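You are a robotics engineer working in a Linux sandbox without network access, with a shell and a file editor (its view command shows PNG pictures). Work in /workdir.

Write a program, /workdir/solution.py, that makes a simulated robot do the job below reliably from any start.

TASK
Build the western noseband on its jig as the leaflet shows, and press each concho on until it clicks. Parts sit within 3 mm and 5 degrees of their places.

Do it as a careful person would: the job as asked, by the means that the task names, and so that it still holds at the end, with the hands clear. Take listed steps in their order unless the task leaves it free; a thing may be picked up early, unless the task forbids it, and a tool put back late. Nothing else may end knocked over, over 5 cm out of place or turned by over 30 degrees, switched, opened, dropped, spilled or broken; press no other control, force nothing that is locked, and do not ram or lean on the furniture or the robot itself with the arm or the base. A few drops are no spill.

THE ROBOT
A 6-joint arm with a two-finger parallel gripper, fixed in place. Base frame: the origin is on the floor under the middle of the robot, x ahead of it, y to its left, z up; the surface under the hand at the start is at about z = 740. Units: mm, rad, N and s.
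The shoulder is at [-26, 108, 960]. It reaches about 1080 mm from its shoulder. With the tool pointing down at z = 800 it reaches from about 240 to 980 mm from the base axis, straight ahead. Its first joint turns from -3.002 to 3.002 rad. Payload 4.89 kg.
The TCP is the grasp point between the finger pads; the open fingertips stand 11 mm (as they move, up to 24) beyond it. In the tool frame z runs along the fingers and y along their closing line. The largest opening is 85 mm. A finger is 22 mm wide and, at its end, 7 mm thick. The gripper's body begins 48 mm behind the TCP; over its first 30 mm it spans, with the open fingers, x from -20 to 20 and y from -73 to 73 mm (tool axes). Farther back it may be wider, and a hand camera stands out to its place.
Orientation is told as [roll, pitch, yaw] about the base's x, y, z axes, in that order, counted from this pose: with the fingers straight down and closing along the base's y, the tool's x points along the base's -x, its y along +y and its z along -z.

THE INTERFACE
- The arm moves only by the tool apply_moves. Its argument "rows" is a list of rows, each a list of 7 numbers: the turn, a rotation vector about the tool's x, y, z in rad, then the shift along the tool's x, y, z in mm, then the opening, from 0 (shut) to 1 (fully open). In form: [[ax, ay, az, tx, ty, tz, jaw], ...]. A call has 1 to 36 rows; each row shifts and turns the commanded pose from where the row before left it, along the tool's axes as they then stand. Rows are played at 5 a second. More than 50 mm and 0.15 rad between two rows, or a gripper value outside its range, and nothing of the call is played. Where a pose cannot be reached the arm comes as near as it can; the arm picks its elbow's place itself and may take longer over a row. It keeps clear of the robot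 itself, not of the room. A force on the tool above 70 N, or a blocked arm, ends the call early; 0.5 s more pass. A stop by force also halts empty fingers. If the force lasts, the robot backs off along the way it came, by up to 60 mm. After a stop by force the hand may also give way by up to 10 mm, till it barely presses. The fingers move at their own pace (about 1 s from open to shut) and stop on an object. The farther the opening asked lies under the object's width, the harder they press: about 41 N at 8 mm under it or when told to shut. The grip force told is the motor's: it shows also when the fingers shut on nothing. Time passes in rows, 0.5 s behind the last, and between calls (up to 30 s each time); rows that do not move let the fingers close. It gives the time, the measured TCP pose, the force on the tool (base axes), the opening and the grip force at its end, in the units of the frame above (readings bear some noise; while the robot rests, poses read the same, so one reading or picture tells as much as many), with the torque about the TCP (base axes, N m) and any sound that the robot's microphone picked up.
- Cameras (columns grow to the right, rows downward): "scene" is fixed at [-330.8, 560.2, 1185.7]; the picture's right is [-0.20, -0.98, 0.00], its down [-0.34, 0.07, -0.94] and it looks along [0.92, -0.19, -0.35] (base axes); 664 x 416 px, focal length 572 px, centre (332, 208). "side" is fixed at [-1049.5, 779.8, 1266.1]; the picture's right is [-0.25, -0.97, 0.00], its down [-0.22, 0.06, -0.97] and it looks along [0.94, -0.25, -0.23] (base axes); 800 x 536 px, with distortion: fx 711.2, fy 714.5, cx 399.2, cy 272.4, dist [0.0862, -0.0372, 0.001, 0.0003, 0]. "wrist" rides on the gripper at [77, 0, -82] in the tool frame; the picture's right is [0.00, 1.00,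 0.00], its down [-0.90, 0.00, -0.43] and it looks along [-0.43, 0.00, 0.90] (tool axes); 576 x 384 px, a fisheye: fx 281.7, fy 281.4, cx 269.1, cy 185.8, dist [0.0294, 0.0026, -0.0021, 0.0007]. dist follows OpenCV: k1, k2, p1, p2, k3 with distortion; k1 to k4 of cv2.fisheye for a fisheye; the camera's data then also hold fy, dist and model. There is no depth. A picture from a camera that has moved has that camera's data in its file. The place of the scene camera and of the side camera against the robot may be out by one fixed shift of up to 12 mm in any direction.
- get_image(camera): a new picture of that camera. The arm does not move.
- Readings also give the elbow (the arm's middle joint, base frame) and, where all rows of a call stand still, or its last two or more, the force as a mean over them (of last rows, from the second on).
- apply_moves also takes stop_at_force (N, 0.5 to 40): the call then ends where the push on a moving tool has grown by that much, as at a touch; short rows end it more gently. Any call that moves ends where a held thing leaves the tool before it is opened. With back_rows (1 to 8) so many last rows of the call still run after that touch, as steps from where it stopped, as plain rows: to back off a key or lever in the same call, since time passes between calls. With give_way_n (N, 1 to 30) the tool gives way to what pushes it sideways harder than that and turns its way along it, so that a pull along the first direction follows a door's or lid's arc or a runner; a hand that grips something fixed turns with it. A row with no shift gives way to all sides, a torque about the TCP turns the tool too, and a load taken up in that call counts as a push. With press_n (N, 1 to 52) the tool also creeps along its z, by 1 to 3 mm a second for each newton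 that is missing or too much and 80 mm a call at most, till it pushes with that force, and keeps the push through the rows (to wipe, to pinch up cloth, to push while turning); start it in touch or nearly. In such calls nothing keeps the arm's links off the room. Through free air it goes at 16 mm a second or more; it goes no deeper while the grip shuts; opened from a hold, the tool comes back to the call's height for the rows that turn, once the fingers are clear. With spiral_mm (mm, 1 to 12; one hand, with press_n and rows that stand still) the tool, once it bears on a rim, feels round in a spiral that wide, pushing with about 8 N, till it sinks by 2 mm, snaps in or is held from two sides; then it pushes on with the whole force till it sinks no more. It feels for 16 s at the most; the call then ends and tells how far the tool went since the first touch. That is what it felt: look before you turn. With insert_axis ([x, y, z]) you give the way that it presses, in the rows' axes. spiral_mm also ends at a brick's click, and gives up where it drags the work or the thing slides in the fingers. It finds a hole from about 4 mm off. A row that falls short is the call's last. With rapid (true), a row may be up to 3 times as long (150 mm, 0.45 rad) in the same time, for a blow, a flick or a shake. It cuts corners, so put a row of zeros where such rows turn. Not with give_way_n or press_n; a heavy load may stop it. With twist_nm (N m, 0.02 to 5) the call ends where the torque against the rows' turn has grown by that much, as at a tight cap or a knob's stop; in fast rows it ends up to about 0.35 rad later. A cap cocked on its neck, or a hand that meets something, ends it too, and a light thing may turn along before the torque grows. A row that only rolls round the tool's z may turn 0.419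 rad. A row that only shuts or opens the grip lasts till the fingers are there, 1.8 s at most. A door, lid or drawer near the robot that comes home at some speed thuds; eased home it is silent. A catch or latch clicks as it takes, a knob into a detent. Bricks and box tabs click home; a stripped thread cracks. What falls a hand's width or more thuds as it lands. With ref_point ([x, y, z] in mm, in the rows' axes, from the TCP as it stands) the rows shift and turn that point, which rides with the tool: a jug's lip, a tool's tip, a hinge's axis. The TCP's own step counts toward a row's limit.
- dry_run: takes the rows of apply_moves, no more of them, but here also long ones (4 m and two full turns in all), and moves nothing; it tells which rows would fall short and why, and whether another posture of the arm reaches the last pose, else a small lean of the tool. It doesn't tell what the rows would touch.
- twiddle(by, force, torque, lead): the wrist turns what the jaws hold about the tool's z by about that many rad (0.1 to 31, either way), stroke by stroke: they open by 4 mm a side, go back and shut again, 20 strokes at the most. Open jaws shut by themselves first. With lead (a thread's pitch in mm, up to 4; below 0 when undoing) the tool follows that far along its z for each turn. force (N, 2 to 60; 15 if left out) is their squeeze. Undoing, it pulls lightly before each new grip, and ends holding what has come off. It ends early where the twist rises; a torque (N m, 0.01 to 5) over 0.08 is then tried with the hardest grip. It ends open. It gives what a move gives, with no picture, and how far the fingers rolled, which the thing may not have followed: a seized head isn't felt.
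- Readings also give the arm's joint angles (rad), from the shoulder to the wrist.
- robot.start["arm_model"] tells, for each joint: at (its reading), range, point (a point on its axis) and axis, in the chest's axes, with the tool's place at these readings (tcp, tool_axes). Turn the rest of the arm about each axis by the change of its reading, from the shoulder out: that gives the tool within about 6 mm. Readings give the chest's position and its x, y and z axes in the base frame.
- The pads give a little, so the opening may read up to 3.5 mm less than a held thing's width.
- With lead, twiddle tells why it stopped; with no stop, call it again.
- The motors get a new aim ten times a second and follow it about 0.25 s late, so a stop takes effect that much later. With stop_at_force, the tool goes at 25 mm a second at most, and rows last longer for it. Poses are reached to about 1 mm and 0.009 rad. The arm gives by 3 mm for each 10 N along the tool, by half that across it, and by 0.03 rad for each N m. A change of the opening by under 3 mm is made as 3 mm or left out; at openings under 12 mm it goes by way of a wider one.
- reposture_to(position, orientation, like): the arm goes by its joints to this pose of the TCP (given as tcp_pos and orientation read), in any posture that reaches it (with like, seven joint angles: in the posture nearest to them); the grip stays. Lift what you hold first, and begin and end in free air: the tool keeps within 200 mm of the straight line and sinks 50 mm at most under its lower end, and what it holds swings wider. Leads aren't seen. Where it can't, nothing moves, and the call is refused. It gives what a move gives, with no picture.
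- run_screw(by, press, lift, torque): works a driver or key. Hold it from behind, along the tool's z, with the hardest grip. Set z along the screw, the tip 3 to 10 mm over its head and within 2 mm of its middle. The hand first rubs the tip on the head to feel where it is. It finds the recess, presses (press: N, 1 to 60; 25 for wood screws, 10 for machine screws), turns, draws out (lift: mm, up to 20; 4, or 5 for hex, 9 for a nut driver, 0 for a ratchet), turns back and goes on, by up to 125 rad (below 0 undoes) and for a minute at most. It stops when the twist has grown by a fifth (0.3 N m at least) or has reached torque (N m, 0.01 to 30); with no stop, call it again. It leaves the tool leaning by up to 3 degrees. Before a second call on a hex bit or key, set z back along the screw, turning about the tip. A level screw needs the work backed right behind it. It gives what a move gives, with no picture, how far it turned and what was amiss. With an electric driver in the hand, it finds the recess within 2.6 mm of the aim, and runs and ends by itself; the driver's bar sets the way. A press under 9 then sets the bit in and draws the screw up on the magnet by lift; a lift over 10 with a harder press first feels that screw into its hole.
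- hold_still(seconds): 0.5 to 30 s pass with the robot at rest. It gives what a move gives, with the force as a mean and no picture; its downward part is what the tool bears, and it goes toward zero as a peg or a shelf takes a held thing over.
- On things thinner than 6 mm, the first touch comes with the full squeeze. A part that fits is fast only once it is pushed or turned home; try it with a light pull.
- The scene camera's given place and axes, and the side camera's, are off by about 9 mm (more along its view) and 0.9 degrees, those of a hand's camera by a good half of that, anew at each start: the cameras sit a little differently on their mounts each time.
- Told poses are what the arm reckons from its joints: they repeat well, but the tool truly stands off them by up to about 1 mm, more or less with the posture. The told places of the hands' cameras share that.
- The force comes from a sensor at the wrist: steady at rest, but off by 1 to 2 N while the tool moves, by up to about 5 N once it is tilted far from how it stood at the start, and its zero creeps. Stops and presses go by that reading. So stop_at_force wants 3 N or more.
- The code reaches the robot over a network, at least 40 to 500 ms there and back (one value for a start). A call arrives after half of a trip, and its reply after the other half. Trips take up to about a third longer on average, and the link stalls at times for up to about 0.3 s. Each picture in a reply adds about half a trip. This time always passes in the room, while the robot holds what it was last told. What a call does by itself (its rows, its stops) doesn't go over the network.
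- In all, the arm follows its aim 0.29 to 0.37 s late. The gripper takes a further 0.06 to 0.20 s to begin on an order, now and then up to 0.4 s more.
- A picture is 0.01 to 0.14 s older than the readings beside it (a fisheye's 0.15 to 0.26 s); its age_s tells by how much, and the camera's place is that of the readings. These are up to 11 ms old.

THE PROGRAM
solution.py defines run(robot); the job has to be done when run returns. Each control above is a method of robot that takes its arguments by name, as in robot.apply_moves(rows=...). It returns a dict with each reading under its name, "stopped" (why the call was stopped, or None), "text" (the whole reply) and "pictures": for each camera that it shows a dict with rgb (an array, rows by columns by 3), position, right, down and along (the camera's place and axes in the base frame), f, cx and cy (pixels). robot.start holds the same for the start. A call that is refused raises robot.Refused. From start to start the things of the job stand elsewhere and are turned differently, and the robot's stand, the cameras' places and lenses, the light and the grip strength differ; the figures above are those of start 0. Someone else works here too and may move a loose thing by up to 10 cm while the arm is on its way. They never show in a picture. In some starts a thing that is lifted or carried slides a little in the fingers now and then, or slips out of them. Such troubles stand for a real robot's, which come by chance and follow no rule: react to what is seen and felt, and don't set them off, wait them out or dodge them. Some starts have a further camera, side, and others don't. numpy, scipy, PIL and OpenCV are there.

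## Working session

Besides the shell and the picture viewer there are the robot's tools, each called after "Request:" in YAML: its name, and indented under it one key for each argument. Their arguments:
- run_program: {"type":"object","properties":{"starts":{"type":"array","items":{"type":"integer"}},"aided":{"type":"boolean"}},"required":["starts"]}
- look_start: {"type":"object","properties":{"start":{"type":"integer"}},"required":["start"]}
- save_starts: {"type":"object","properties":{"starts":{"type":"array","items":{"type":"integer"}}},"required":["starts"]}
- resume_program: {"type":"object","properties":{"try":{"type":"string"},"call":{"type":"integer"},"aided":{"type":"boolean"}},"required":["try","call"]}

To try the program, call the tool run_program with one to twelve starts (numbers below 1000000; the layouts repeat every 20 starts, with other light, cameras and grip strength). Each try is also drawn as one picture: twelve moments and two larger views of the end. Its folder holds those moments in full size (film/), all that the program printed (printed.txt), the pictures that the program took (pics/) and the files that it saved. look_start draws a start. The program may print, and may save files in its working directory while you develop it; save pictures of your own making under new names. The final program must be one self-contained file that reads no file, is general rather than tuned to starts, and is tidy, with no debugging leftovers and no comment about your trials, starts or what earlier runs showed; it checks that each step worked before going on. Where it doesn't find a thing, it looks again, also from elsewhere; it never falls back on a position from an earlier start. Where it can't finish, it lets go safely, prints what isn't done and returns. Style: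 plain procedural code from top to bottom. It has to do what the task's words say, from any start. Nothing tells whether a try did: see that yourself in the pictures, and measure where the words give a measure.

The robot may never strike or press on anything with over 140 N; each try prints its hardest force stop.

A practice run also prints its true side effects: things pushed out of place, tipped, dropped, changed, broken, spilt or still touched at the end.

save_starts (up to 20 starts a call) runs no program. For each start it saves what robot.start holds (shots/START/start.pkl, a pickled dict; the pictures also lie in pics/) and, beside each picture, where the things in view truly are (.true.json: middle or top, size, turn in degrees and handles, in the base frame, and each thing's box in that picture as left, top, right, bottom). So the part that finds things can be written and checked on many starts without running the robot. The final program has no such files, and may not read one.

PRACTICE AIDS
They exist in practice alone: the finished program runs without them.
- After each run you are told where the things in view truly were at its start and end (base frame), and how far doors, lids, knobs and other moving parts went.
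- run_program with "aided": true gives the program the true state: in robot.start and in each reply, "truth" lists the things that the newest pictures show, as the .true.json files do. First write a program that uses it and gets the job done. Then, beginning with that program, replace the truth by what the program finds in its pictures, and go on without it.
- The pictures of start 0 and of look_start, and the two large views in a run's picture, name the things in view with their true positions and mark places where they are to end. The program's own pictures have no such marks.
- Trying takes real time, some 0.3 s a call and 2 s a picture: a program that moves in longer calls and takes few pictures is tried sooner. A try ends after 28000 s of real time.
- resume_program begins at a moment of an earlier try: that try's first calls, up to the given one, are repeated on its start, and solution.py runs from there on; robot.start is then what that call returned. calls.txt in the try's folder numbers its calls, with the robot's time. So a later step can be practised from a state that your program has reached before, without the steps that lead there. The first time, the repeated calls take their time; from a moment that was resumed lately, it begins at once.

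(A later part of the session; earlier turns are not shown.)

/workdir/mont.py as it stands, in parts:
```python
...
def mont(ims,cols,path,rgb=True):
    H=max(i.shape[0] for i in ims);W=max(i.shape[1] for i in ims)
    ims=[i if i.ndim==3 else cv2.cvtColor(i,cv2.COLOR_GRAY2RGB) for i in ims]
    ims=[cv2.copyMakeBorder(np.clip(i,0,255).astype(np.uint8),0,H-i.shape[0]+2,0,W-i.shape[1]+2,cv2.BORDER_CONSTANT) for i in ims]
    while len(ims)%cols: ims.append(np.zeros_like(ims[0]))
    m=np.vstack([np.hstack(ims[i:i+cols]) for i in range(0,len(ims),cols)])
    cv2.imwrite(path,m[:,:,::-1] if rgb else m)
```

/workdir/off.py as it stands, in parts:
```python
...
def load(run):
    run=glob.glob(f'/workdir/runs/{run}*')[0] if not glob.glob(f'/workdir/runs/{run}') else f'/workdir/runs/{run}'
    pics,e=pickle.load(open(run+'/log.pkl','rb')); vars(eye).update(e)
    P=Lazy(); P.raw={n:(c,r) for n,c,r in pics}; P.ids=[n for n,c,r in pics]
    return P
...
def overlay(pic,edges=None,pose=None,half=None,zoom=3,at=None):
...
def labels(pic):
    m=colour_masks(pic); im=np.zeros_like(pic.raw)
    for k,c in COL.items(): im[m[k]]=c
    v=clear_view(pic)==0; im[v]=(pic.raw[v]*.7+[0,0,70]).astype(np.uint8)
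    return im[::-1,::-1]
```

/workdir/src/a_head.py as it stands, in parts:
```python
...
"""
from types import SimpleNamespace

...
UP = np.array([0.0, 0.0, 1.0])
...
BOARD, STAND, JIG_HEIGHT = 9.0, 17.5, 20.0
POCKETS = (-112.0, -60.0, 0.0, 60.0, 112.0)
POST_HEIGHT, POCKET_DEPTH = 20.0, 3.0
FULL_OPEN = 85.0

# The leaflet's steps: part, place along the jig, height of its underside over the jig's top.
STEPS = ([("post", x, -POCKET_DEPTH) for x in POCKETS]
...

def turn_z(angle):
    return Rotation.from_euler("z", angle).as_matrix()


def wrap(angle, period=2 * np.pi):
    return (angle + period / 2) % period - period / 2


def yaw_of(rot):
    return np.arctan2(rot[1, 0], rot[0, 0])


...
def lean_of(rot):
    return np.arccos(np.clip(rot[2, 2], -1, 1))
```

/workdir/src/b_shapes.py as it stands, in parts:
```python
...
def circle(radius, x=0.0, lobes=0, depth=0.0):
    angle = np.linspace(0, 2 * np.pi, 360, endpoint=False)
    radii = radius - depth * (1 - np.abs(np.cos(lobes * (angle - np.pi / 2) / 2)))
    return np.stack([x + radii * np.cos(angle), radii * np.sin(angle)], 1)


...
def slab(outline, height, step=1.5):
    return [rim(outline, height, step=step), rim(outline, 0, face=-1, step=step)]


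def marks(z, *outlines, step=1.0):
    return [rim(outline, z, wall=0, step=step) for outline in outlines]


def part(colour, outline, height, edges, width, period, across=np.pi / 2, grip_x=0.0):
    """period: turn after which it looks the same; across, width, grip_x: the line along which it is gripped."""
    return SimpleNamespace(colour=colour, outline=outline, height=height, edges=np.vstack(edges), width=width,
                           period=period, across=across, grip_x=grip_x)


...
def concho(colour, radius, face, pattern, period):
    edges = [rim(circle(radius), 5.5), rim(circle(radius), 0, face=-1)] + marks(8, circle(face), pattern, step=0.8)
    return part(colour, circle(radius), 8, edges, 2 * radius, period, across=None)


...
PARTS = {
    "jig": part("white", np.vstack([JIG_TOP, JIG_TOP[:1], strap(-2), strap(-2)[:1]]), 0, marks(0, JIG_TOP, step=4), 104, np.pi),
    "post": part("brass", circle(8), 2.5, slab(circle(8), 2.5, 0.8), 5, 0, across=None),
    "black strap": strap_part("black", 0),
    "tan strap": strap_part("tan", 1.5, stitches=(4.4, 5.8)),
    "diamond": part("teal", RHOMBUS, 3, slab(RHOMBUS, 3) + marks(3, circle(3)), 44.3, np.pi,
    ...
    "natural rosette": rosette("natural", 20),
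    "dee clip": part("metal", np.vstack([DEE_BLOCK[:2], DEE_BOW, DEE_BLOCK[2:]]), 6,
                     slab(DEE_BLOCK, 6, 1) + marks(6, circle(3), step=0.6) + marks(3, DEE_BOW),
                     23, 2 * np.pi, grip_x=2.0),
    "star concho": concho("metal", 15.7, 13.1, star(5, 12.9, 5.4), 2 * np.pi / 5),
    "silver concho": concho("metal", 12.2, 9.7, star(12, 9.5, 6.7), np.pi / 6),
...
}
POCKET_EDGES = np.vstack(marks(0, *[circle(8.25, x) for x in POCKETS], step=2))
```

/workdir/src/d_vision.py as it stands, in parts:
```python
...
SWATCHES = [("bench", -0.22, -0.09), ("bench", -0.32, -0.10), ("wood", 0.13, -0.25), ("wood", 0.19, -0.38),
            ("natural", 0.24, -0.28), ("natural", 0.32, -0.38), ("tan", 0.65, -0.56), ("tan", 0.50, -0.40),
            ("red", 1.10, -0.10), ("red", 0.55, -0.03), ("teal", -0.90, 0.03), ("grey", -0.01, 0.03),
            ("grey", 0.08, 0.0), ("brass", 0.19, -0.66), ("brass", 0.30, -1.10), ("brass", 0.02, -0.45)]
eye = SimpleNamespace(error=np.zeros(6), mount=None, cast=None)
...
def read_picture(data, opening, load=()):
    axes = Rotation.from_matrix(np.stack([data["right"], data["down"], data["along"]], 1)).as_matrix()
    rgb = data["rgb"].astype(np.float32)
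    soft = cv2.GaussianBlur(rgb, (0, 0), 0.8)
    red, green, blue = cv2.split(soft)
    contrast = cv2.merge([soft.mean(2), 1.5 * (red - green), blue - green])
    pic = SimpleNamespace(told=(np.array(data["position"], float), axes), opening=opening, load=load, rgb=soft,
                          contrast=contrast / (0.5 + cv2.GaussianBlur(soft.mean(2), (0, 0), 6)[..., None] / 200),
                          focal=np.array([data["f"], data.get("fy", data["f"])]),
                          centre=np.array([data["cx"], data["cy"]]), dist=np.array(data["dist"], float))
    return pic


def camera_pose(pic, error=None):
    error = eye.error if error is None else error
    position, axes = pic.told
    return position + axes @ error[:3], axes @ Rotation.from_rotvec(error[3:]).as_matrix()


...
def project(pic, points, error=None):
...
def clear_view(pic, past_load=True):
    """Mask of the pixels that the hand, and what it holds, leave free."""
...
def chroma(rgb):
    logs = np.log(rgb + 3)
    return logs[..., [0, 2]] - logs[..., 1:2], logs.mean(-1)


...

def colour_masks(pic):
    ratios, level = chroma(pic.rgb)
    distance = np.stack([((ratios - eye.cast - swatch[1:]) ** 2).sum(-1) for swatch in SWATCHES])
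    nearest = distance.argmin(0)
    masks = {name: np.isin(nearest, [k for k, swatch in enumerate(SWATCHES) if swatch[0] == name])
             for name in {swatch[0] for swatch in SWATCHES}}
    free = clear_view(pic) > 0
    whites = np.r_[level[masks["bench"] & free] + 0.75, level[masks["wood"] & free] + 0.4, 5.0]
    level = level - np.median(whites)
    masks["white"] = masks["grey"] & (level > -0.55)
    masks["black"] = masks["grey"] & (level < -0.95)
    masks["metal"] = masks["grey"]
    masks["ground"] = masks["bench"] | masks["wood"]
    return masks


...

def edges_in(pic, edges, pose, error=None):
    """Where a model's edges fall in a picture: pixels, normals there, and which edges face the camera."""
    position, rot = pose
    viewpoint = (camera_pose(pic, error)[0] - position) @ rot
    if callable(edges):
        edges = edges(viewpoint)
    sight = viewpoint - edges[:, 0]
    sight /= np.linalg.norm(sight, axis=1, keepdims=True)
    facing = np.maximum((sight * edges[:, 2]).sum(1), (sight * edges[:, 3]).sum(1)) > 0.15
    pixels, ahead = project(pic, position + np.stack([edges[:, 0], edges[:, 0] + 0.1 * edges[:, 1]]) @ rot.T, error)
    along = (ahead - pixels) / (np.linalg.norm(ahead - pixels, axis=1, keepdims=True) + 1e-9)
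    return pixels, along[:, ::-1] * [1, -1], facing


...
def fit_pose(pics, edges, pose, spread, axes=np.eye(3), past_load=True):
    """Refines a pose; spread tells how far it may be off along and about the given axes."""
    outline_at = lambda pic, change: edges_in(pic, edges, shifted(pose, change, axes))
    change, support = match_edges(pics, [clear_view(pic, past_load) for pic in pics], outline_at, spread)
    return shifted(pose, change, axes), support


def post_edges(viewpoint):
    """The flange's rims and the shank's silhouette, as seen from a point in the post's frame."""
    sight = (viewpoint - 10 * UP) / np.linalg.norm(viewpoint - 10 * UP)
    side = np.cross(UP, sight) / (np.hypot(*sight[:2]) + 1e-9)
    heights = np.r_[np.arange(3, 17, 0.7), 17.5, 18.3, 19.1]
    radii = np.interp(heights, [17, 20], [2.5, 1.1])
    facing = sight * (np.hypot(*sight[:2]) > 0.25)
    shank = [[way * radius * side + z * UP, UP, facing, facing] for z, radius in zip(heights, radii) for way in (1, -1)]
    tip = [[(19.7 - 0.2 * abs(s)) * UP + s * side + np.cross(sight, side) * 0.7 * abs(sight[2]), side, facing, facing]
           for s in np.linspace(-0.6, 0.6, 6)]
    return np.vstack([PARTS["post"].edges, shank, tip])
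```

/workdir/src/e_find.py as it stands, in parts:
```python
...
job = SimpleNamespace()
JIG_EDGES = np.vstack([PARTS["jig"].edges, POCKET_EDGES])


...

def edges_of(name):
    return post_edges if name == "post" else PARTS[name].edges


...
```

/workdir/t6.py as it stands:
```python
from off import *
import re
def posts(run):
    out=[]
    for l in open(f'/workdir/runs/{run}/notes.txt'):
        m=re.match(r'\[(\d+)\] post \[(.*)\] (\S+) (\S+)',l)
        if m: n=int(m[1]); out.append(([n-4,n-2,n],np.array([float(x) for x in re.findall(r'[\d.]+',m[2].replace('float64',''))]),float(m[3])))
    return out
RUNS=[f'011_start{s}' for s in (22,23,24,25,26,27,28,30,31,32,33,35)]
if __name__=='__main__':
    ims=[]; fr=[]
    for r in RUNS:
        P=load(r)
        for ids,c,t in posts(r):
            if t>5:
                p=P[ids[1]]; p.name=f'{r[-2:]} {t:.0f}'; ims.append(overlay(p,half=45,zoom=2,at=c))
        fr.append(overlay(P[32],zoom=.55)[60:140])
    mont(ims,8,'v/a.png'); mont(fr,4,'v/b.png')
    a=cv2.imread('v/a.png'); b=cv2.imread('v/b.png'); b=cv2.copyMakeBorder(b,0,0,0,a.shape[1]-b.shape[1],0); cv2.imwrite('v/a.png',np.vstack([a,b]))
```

View /workdir/v/a.png

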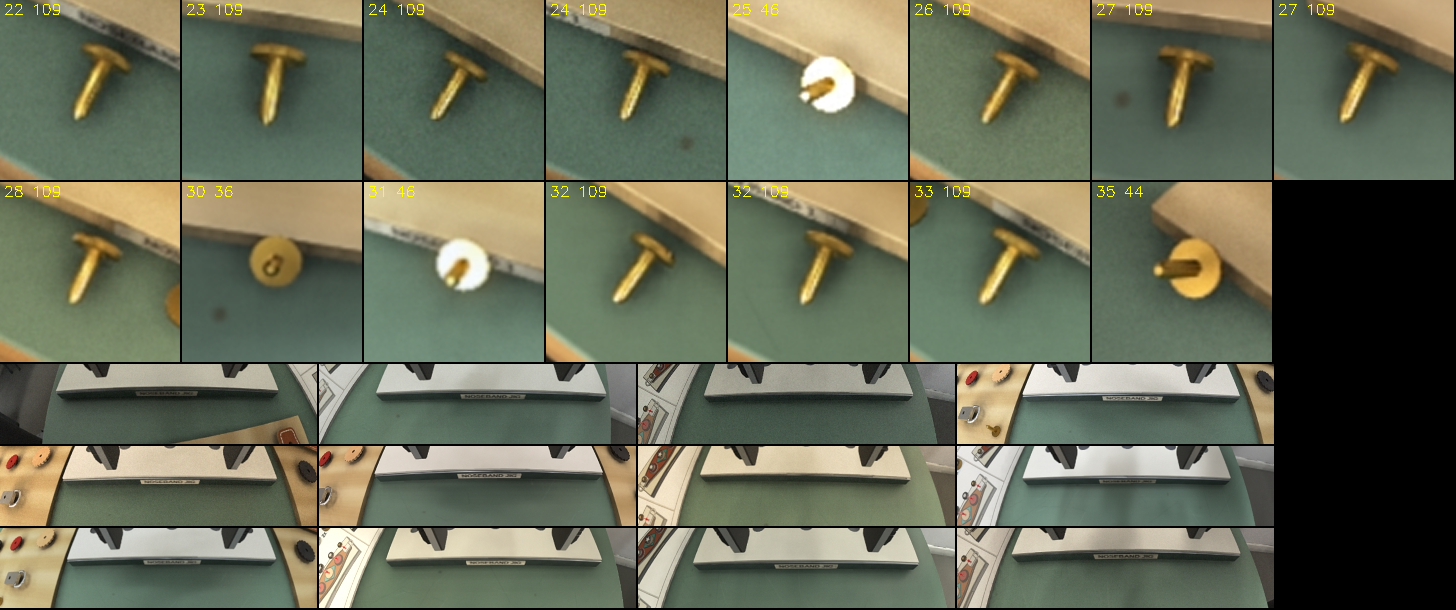

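```bash
cd /workdir && grep -h calib runs/011*2[356]/notes.txt | cut -c55-; python3 - <<'E'
s=open('src/a_head.py').read()
a=s.index("# The leaflet's steps"); b=s.index('def turn_z')
s=s[:a]+'''# The leaflet's steps: the part, its place along the jig and the height of its underside over the jig's top.
Step = namedtuple("Step", "name along height")
STEPS = [Step(name, along, height) for name, places, height in (
    ("post", POCKETS, -3), ("black strap", [0], 0), ("tan strap", [0], 3),
    ("diamond", [0], 6), ("black rosette", [-60, 60], 6),
    ("dee clip", [-112, 112], 6), ("natural rosette", [0], 9), ("red rosette", [-60, 60], 9),
    ("star concho", [0], 12), ("silver concho", [-60, 60], 12), ("brass concho", [-112, 112], 12),
) for along in places]


class Mishap(Exception):
    """Something went wrong that another attempt may put right."""


class Trouble(Exception):
    """The job cannot go on."""


# ---------------------------------------------------------------- geometry

'''+s[b:]
s=s.replace('from types import','from collections import namedtuple\nfrom types import')
s=s.replace('POCKETS = (-112.0, -60.0, 0.0, 60.0, 112.0)\nPOST_HEIGHT, POCKET_DEPTH = 20.0, 3.0','POCKETS = (-112, -60, 0, 60, 112)')
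s=s.rstrip()+'''


def swing(direction):
    """The least rotation that takes the vertical to a direction."""
    axis = np.cross(UP, direction)
    return Rotation.from_rotvec(axis / (np.linalg.norm(axis) + 1e-12) * np.arccos(np.clip(direction[2], -1, 1))).as_matrix()


def twist_of(rot):
    return yaw_of(swing(rot[:, 2]).T @ rot)


def nearest_yaw(yaw, period, wanted):
    return wanted + wrap(yaw - wanted, period) if period else wanted


def apart(one, other):
    return np.linalg.norm(one[:2] - other[:2])


'''
open('src/a_head.py','w').write(s)

s=open('src/b_shapes.py').read()
s=s.replace('''    return SimpleNamespace(colour=colour, outline=outline, height=height, edges=np.vstack(edges), width=width,
                           period=period, across=across, grip_x=grip_x)''','''    return SimpleNamespace(colour=colour, outline=outline, size=np.linalg.norm(outline, axis=1).max(), height=height,
                           edges=np.vstack(edges), width=width, period=period, across=across, grip_x=grip_x)''')
s=s.replace("POCKET_EDGES = np.vstack(marks(0, *[circle(8.25, x) for x in POCKETS], step=2))",'''EMPTY_JIG = np.vstack([PARTS["jig"].edges] + marks(0, *[circle(8.25, x) for x in POCKETS], step=2))
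FLANGE = PARTS["post"].edges[::2, 0]
SHANK = np.vstack([np.c_[circle(radius)[::45], np.full(8, z)] for radius, z in ((2.5, 2.5), (2.5, 16), (0.7, 20))])


def post_edges(viewpoint):
    """The flange's rims and the shank's silhouette, as seen from a point in the post's frame."""
    sight = (viewpoint - 10 * UP) / np.linalg.norm(viewpoint - 10 * UP)
    side = np.cross(UP, sight) / (np.hypot(*sight[:2]) + 1e-9)
    facing = sight * (np.hypot(*sight[:2]) > 0.25)
    profile = lambda z, way: way * np.interp(z, [16, 20], [2.5, 0.7]) * side + z * UP
    shank = [[profile(z, way), (profile(z + 0.1, way) - profile(z, way)) / 0.1, facing, facing]
             for z in np.arange(3, 19.8, 0.6) for way in (1, -1)]
    return np.vstack([PARTS["post"].edges, shank])


def edges_of(name):
    return post_edges if name == "post" else PARTS[name].edges''')
open('src/b_shapes.py','w').write(s)

s=open('src/d_vision.py').read()
s=s[:s.index('def post_edges')]
a=s.index('def colour_masks'); b=s.index('def edges_in')
s=s[:a]+'''def colour_map(pic, colour):
    """Which pixels of a picture show a colour."""
    if pic.colours is None:
        ratios, level = chroma(pic.rgb)
        nearest = np.argmin([((ratios - eye.cast - swatch[1:]) ** 2).sum(-1) for swatch in SWATCHES], 0)
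        masks = {name: np.isin(nearest, [k for k, swatch in enumerate(SWATCHES) if swatch[0] == name])
                 for name in {swatch[0] for swatch in SWATCHES}}
        free = clear_view(pic) > 0
        level -= np.median(np.r_[level[masks["bench"] & free] + 0.75, level[masks["wood"] & free] + 0.4, 5.0])
        pic.colours = dict(masks, white=masks["grey"] & (level > -0.55), black=masks["grey"] & (level < -0.95),
                           ground=masks["bench"] | masks["wood"])
    return pic.colours[colour].astype(np.float32)


def sample(image, pixels):
    return cv2.remap(image, pixels.astype(np.float32), None, cv2.INTER_LINEAR)


def plan_view(pics, colours, grid):
    """Maps of colours on a level grid, each spot from the picture that sees it most steeply, and of what was seen."""
    best, maps = np.full(grid.shape[:2], 0.45), np.zeros((len(colours) + 1, *grid.shape[:2]), np.float32)
    for pic in pics:
        pixels, sight = project(pic, grid), camera_pose(pic)[0] - grid
        steepness = sight[..., 2] / np.linalg.norm(sight, axis=-1) * sample(clear_view(pic), pixels)
        layers = [sample(colour_map(pic, colour), pixels) for colour in colours] + [np.ones_like(maps[0])]
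        maps, best = np.where(steepness > best, layers, maps), np.maximum(best, steepness)
    return maps


def spot(name, pics, centre, reach, on_ground=True):
    """Rough poses of a kind of part with its top at the height of centre, as (score, pose), the best first.

    on_ground: only what has bench or board all round it counts.
    """
    shape = PARTS[name]
    pitch = max(1.0, shape.size / 35, min(reach / 200, shape.size / 6))
    steps = np.arange(-reach - shape.size, reach + shape.size, pitch)
    grid = np.stack(np.broadcast_arrays(centre[0] + steps, centre[1] + steps[:, None], centre[2]), -1)
    own, ground, seen = plan_view(pics, (shape.colour, "ground"), grid)
    half = int(shape.size / pitch) + 7
    yaws = [0.0] if shape.across is None else np.arange(0, shape.period, max(7 / shape.size, 0.06))
    scores = []
    for yaw in yaws:
        body = np.zeros((2 * half + 1,) * 2, np.uint8)
        corners = (16 * (half + shape.outline @ turn_z(yaw)[:2, :2].T / pitch)).astype(np.int32)
        hull = cv2.fillConvexPoly(body.copy(), cv2.convexHull(corners), 1, shift=4)
        cv2.fillPoly(body, [corners], 1, shift=4)
        gap = cv2.distanceTransform(1 - hull, cv2.DIST_L2, 5)
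        score = 1.0
        for image, kernel in ((own, body), (ground if on_ground else seen - own, (gap > 1.5) & (gap < 4.5))):
            kernel = (kernel / kernel.sum()).astype(np.float32)
            share, known = (cv2.filter2D(layer, -1, kernel, borderType=cv2.BORDER_CONSTANT) for layer in (image, seen))
            score = score * share / np.maximum(known, 0.8)
        scores.append(score)
    best, which = np.max(scores, 0), np.argmax(scores, 0)
    best[np.abs(grid - centre).max(-1) > reach] = 0
    found = []
    while best.max() > 0.25 and len(found) < 10:
        index = np.unravel_index(best.argmax(), best.shape)
        found.append((best[index], (grid[index] - shape.height * UP, turn_z(yaws[which[index]]))))
        best[np.linalg.norm(grid - grid[index], axis=-1) < shape.size + 8] = 0
    return found


def triangulate(pics, points):
    """Where the lines of sight meet that run from each picture's camera through its point."""
    normal, pull = np.zeros((3, 3)), np.zeros(3)
    for pic, point in zip(pics, points):
        sight = point - camera_pose(pic)[0]
        across = np.eye(3) - np.outer(sight, sight) / (sight @ sight)
        normal, pull = normal + across, pull + across @ point
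    return np.linalg.solve(normal, pull)


def spot_post(pics, centre):
    """Rough poses of a post near centre, whether it stands, leans or lies, the best first."""
    steps = np.arange(-16, 16.1, 1.0)
    grid = centre + np.stack(np.meshgrid(steps, steps, np.arange(-16, 26.0)), -1).reshape(len(steps), -1, 3)
    rots = [turn_z(yaw) @ swing(np.array([np.sin(lean), 0, np.cos(lean)]))
            for lean, count in ((0, 1), (0.4, 6), (0.75, 12), (1.3, 14), (1.9, 18))
            for yaw in np.arange(count) * 2 * np.pi / count]
    scores = np.zeros((len(rots), *grid.shape[:2]))
    for pic in pics:
        middle = project(pic, centre)
        crop = lambda image: cv2.getRectSubPix(image, (241, 241), tuple(middle.tolist()))
        free = crop(clear_view(pic).astype(np.float32))
        shine = free * crop(colour_map(pic, "brass") + 0.5 * colour_map(pic, "white"))
        pixels = project(pic, grid) - middle + 120
        for score, rot in zip(scores, rots):
            body = np.zeros((91, 91), np.uint8)
            for solid in (FLANGE, SHANK):
                corners = project(pic, centre + (solid - 6 * UP) @ rot.T) - middle + 45
                cv2.fillConvexPoly(body, cv2.convexHull((16 * corners).astype(np.int32)), 1, shift=4)
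            ring = cv2.dilate(body, np.ones((11, 11))) - body
            score += sample(cv2.filter2D(shine, -1, body / body.sum() - ring / ring.sum()), pixels)
    scores = scores.reshape(len(rots), -1)
    order = np.argsort(-scores.max(1))
    return [(grid.reshape(-1, 3)[scores[k].argmax()] - 6 * rots[k][:, 2], rots[k])
            for k in dict.fromkeys([*order[:3], 0]) if scores[k].max() > 0.25 * len(pics)]


def colour_share(pic, name, pose):
    """How much of a part's top face, where it would be seen, has the part's colour."""
    shape = PARTS[name]
    points = np.vstack([np.c_[shape.outline * scale, np.full(len(shape.outline), shape.height)] for scale in (0.5, 0.8)])
    points = np.vstack([points, SHANK * [0.3, 0.3, 0.8]]) if name == "post" else points
    pixels = project(pic, pose[0] + points @ pose[1].T)[None]
    shown = sample(clear_view(pic, False), pixels)
    return (shown * sample(colour_map(pic, shape.colour), pixels)).sum() / max(shown.sum(), 1)


'''+s[b:]
s=s.replace("opening=opening, load=load, rgb=soft,","opening=opening, load=load, rgb=soft, colours=None,")
open('src/d_vision.py','w').write(s.rstrip()+'\n\n\n')
s=open('src/b_shapes.py').read().replace('part("metal"','part("grey"').replace('concho("metal"','concho("grey"'); open('src/b_shapes.py','w').write(s.rstrip()+'\n\n\n')
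s=open('off.py').read().replace("m=colour_masks(pic);","colour_map(pic,'red'); m=pic.colours;"); open('off.py','w').write(s)
s=open('src/e_find.py').read().replace('JIG_EDGES = np.vstack([PARTS["jig"].edges, POCKET_EDGES])\n','').replace('JIG_EDGES','EMPTY_JIG').replace('''def edges_of(name):
    return post_edges if name == "post" else PARTS[name].edges
''',''); open('src/e_find.py','w').write(s)
E
cat > t7.py <<'E'
from t6 import *
ims=[]; good=[]; tt=[]
for r in RUNS:
    P=load(r); o=''
    for ids,c,t in posts(r):
        for pair in ((0,1),(2,1)):
            t0=time.time(); ps=[P[ids[k]] for k in pair]
            st=spot_post(ps,np.r_[c[:2]+[3,-3],752])
            f=[fit_pose(ps,post_edges,s,[1.5,1.5,1.5,.12,.12,0],s[1]) for s in st]
            if not f: o+=f' | NONE {t:.0f}'; continue
            q,su=max(f,key=lambda x:x[1].sum()); tt.append(time.time()-t0)
            cs=max(fit_pose(ps,PARTS['brass concho'].edges,(q[0]+6*q[1][:,2]-4*UP,np.eye(3)),[3,3,3,.1,.1,0])[1].mean() for _ in [0])
            L=np.degrees(lean_of(q[1])); mid=q[0]+10*q[1][:,2]
            sh=[colour_share(p,'post',q) for p in ps]
            good.append((t,L,*(mid-c),*su,cs,max(sh)))
            if abs(L-t)>6 or su.min()<.45 or np.linalg.norm((mid-c)[:2])>4:
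                o+=f' | {t:.0f}->{L:.0f} {mid-c} {su}'; ims+= [overlay(p,post_edges,q,half=45,zoom=2) for p in ps]
    print(r[-2:],o,flush=True)
g=np.array(good)
for name,k in (('stand',g[:,0]<5),('lean',(g[:,0]>5)&(g[:,0]<90)),('lie',g[:,0]>90)): print(name,k.sum(),'\n',g[k].min(0),'\n',np.median(g[k],0),'\n',g[k].max(0))
print(np.mean(tt))
if ims: mont(ims[:32],8,'v/a.png')
E
timeout 550 python3 t7.py
```

```text
 -0.02] [-0.07  0.04  0.06] [ 0.16  0.36 -0.09] [0.89 0.86 0.93 0.89 0.92 0.89 0.91]
 -5.04] [-0.2  -1.22 -0.95] [-6.81  0.98  0.7 ] [0.91 0.94 0.88 0.84 0.86 0.87 0.88]
.1 ] [-0.09 -0.82 -1.17] [-3.53  0.84  1.46] [0.91 0.92 0.91 0.79 0.89 0.87 0.88]
22  | 0->23 [ 0.28 -2.75  0.48] [0.53 0.63]
23  | 0->18 [-2.12 -2.46  0.76] [0.53 0.65] | 0->23 [-2.3  -2.92  0.94] [0.49 0.64]
24  | 0->21 [ 1.65 -2.41 -0.02] [0.71 0.57]
25 
26  | NONE 0 | NONE 0
27  | NONE 0 | NONE 0
28  | 0->19 [-4.   -0.39 -0.25] [0.71 0.5 ] | 0->17 [-2.31 -2.47 -0.18] [0.57 0.65]
30  | 36->26 [2.77 1.89 0.94] [0.57 0.92]
31 
32 
33  | 0->18 [-0.36 -3.    0.82] [0.54 0.78] | 0->21 [-2.57 -0.59  0.15] [0.73 0.46] | 0->18 [ 2.07 -1.86 -0.22] [0.73 0.53] | 0->22 [-1.18 -2.76  0.52] [0.77 0.78] | 0->15 [ 2.04 -1.66  0.74] [0.73 0.54] | 0->22 [-1.2  -1.91 -1.04] [0.77 0.77]
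35  | 0->25 [-2.73 -1.72 -0.43] [0.52 0.66] | NONE 0 | NONE 0
stand 84 
 [ 0.    0.68 -4.   -3.   -1.04  0.49  0.46  0.23  1.  ] 
 [ 0.    2.4   0.11 -0.33  0.66  0.64  0.64  0.28  1.  ] 
 [ 0.   25.5   2.19  1.41  2.56  0.78  0.78  0.34  1.  ]
lean 8 
 [36.   25.73 -0.95 -1.27  0.03  0.57  0.75  0.34  0.66] 
 [45.   44.64  0.44  0.14  0.82  0.76  0.77  0.36  1.  ] 
 [46.   46.09  2.77  1.89  1.45  0.88  0.92  0.42  1.  ]
lie 22 
 [109.   105.18  -2.16  -2.29  -4.27   0.45   0.47   0.27   0.69] 
 [109.   109.25   0.33  -0.42   0.47   0.55   0.56   0.33   0.92] 
 [109.   113.49   1.58   3.24   1.51   0.63   0.62   0.38   1.  ]
1.9629172714133012
```

View /workdir/v/a.png

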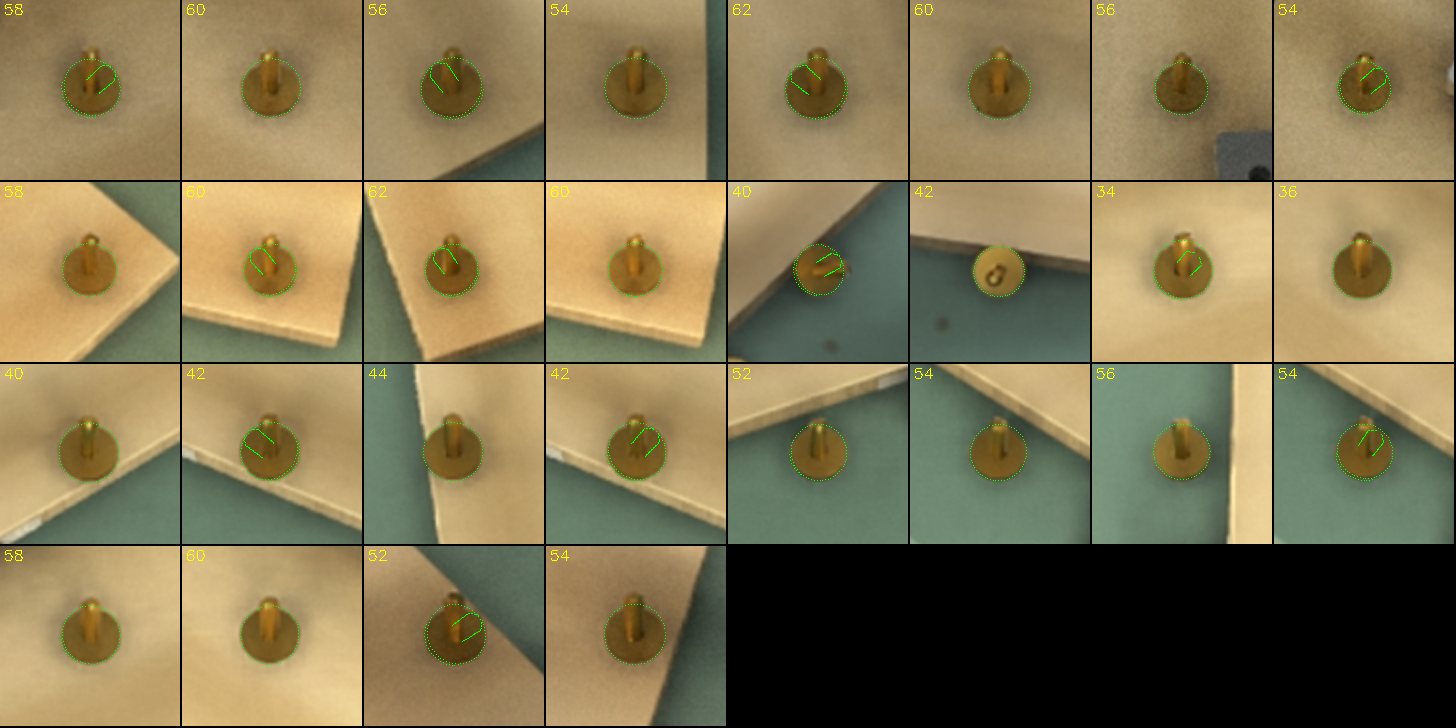

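```bash
cd /workdir && python3 - <<'E'
s=open('src/b_shapes.py').read()
s=s.replace("    facing = sight * (np.hypot(*sight[:2]) > 0.25)\n","").replace("/ 0.1, facing, facing]","/ 0.1, sight, sight]")
open('src/b_shapes.py','w').write(s)
E
cat > t8.py <<'E'
from t6 import *
import itertools
data=[]
for r in RUNS[:12:2]:
    P=load(r)
    for ids,c,t in posts(r):
        ps=[P[k] for k in ids]
        st=spot_post(ps,np.r_[c[:2],752])
        if not st or (t<5 and len([d for d in data if d[2]<5])>10): continue
        f=[fit_pose(ps,post_edges,s,[1.5,1.5,1.5,.12,.12,0],s[1]) for s in st]
        q,su=max(f,key=lambda x:x[1].sum()); data.append((ps,q,t,eye.error.copy(),c))
def model(th,R,cone,top,rs):
    fl=np.vstack(slab(circle(R),th,.8))
    def f(v):
        sight=(v-10*UP)/np.linalg.norm(v-10*UP); side=np.cross(UP,sight)/(np.hypot(*sight[:2])+1e-9)
        pr=lambda z,w:w*np.interp(z,[cone,20],[rs,top])*side+z*UP
        return np.vstack([fl,[[pr(z,w),(pr(z+.1,w)-pr(z,w))/.1,sight,sight] for z in np.arange(3,19.8,.6) for w in (1,-1)]])
    return f
base=[2.5,8,16,.7,2.5]
for k,vals in enumerate(([1.5,2,2.5,3],[7.7,8.3],[15,17],[.3,1.1],[2.2,2.8])):
    for v in vals:
        m=list(base); m[k]=v; f=model(*m); o=[]
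        for ps,q,t,e,c in data:
            eye.error=e; p,su=fit_pose(ps,f,q,[.5,.5,.5,.03,.03,0],q[1]); o.append((t,su.mean(),p[0][2]+10*p[1][2,2]-c[2],p[0][2]))
        o=np.array(o); print(m,'stand',o[o[:,0]<5,1:3].mean(0),'lie',o[o[:,0]>90,1:].mean(0),flush=True)
E
timeout 550 python3 t8.py
```

```text
[1.5, 8, 16, 0.7, 2.5] stand [0.65 1.17] lie [  0.46   0.92 749.22]
[2, 8, 16, 0.7, 2.5] stand [0.63 1.02] lie [  0.52   0.91 749.15]
[2.5, 8, 16, 0.7, 2.5] stand [0.62 0.89] lie [  0.54   0.99 749.17]
[3, 8, 16, 0.7, 2.5] stand [0.59 0.72] lie [  0.51   1.07 749.18]
[2.5, 7.7, 16, 0.7, 2.5] stand [0.59 0.99] lie [  0.55   1.03 749.21]
[2.5, 8.3, 16, 0.7, 2.5] stand [0.56 0.7 ] lie [  0.53   0.94 749.1 ]
[2.5, 8, 15, 0.7, 2.5] stand [0.61 0.9 ] lie [  0.55   1.   749.16]
[2.5, 8, 17, 0.7, 2.5] stand [0.62 0.88] lie [  0.53   0.97 749.15]
[2.5, 8, 16, 0.3, 2.5] stand [0.61 0.91] lie [  0.54   1.01 749.17]
[2.5, 8, 16, 1.1, 2.5] stand [0.62 0.88] lie [  0.54   0.98 749.15]
[2.5, 8, 16, 0.7, 2.2] stand [0.63 0.89] lie [  0.57   0.92 749.09]
[2.5, 8, 16, 0.7, 2.8] stand [0.59 0.81] lie [  0.53   1.01 749.2 ]
```

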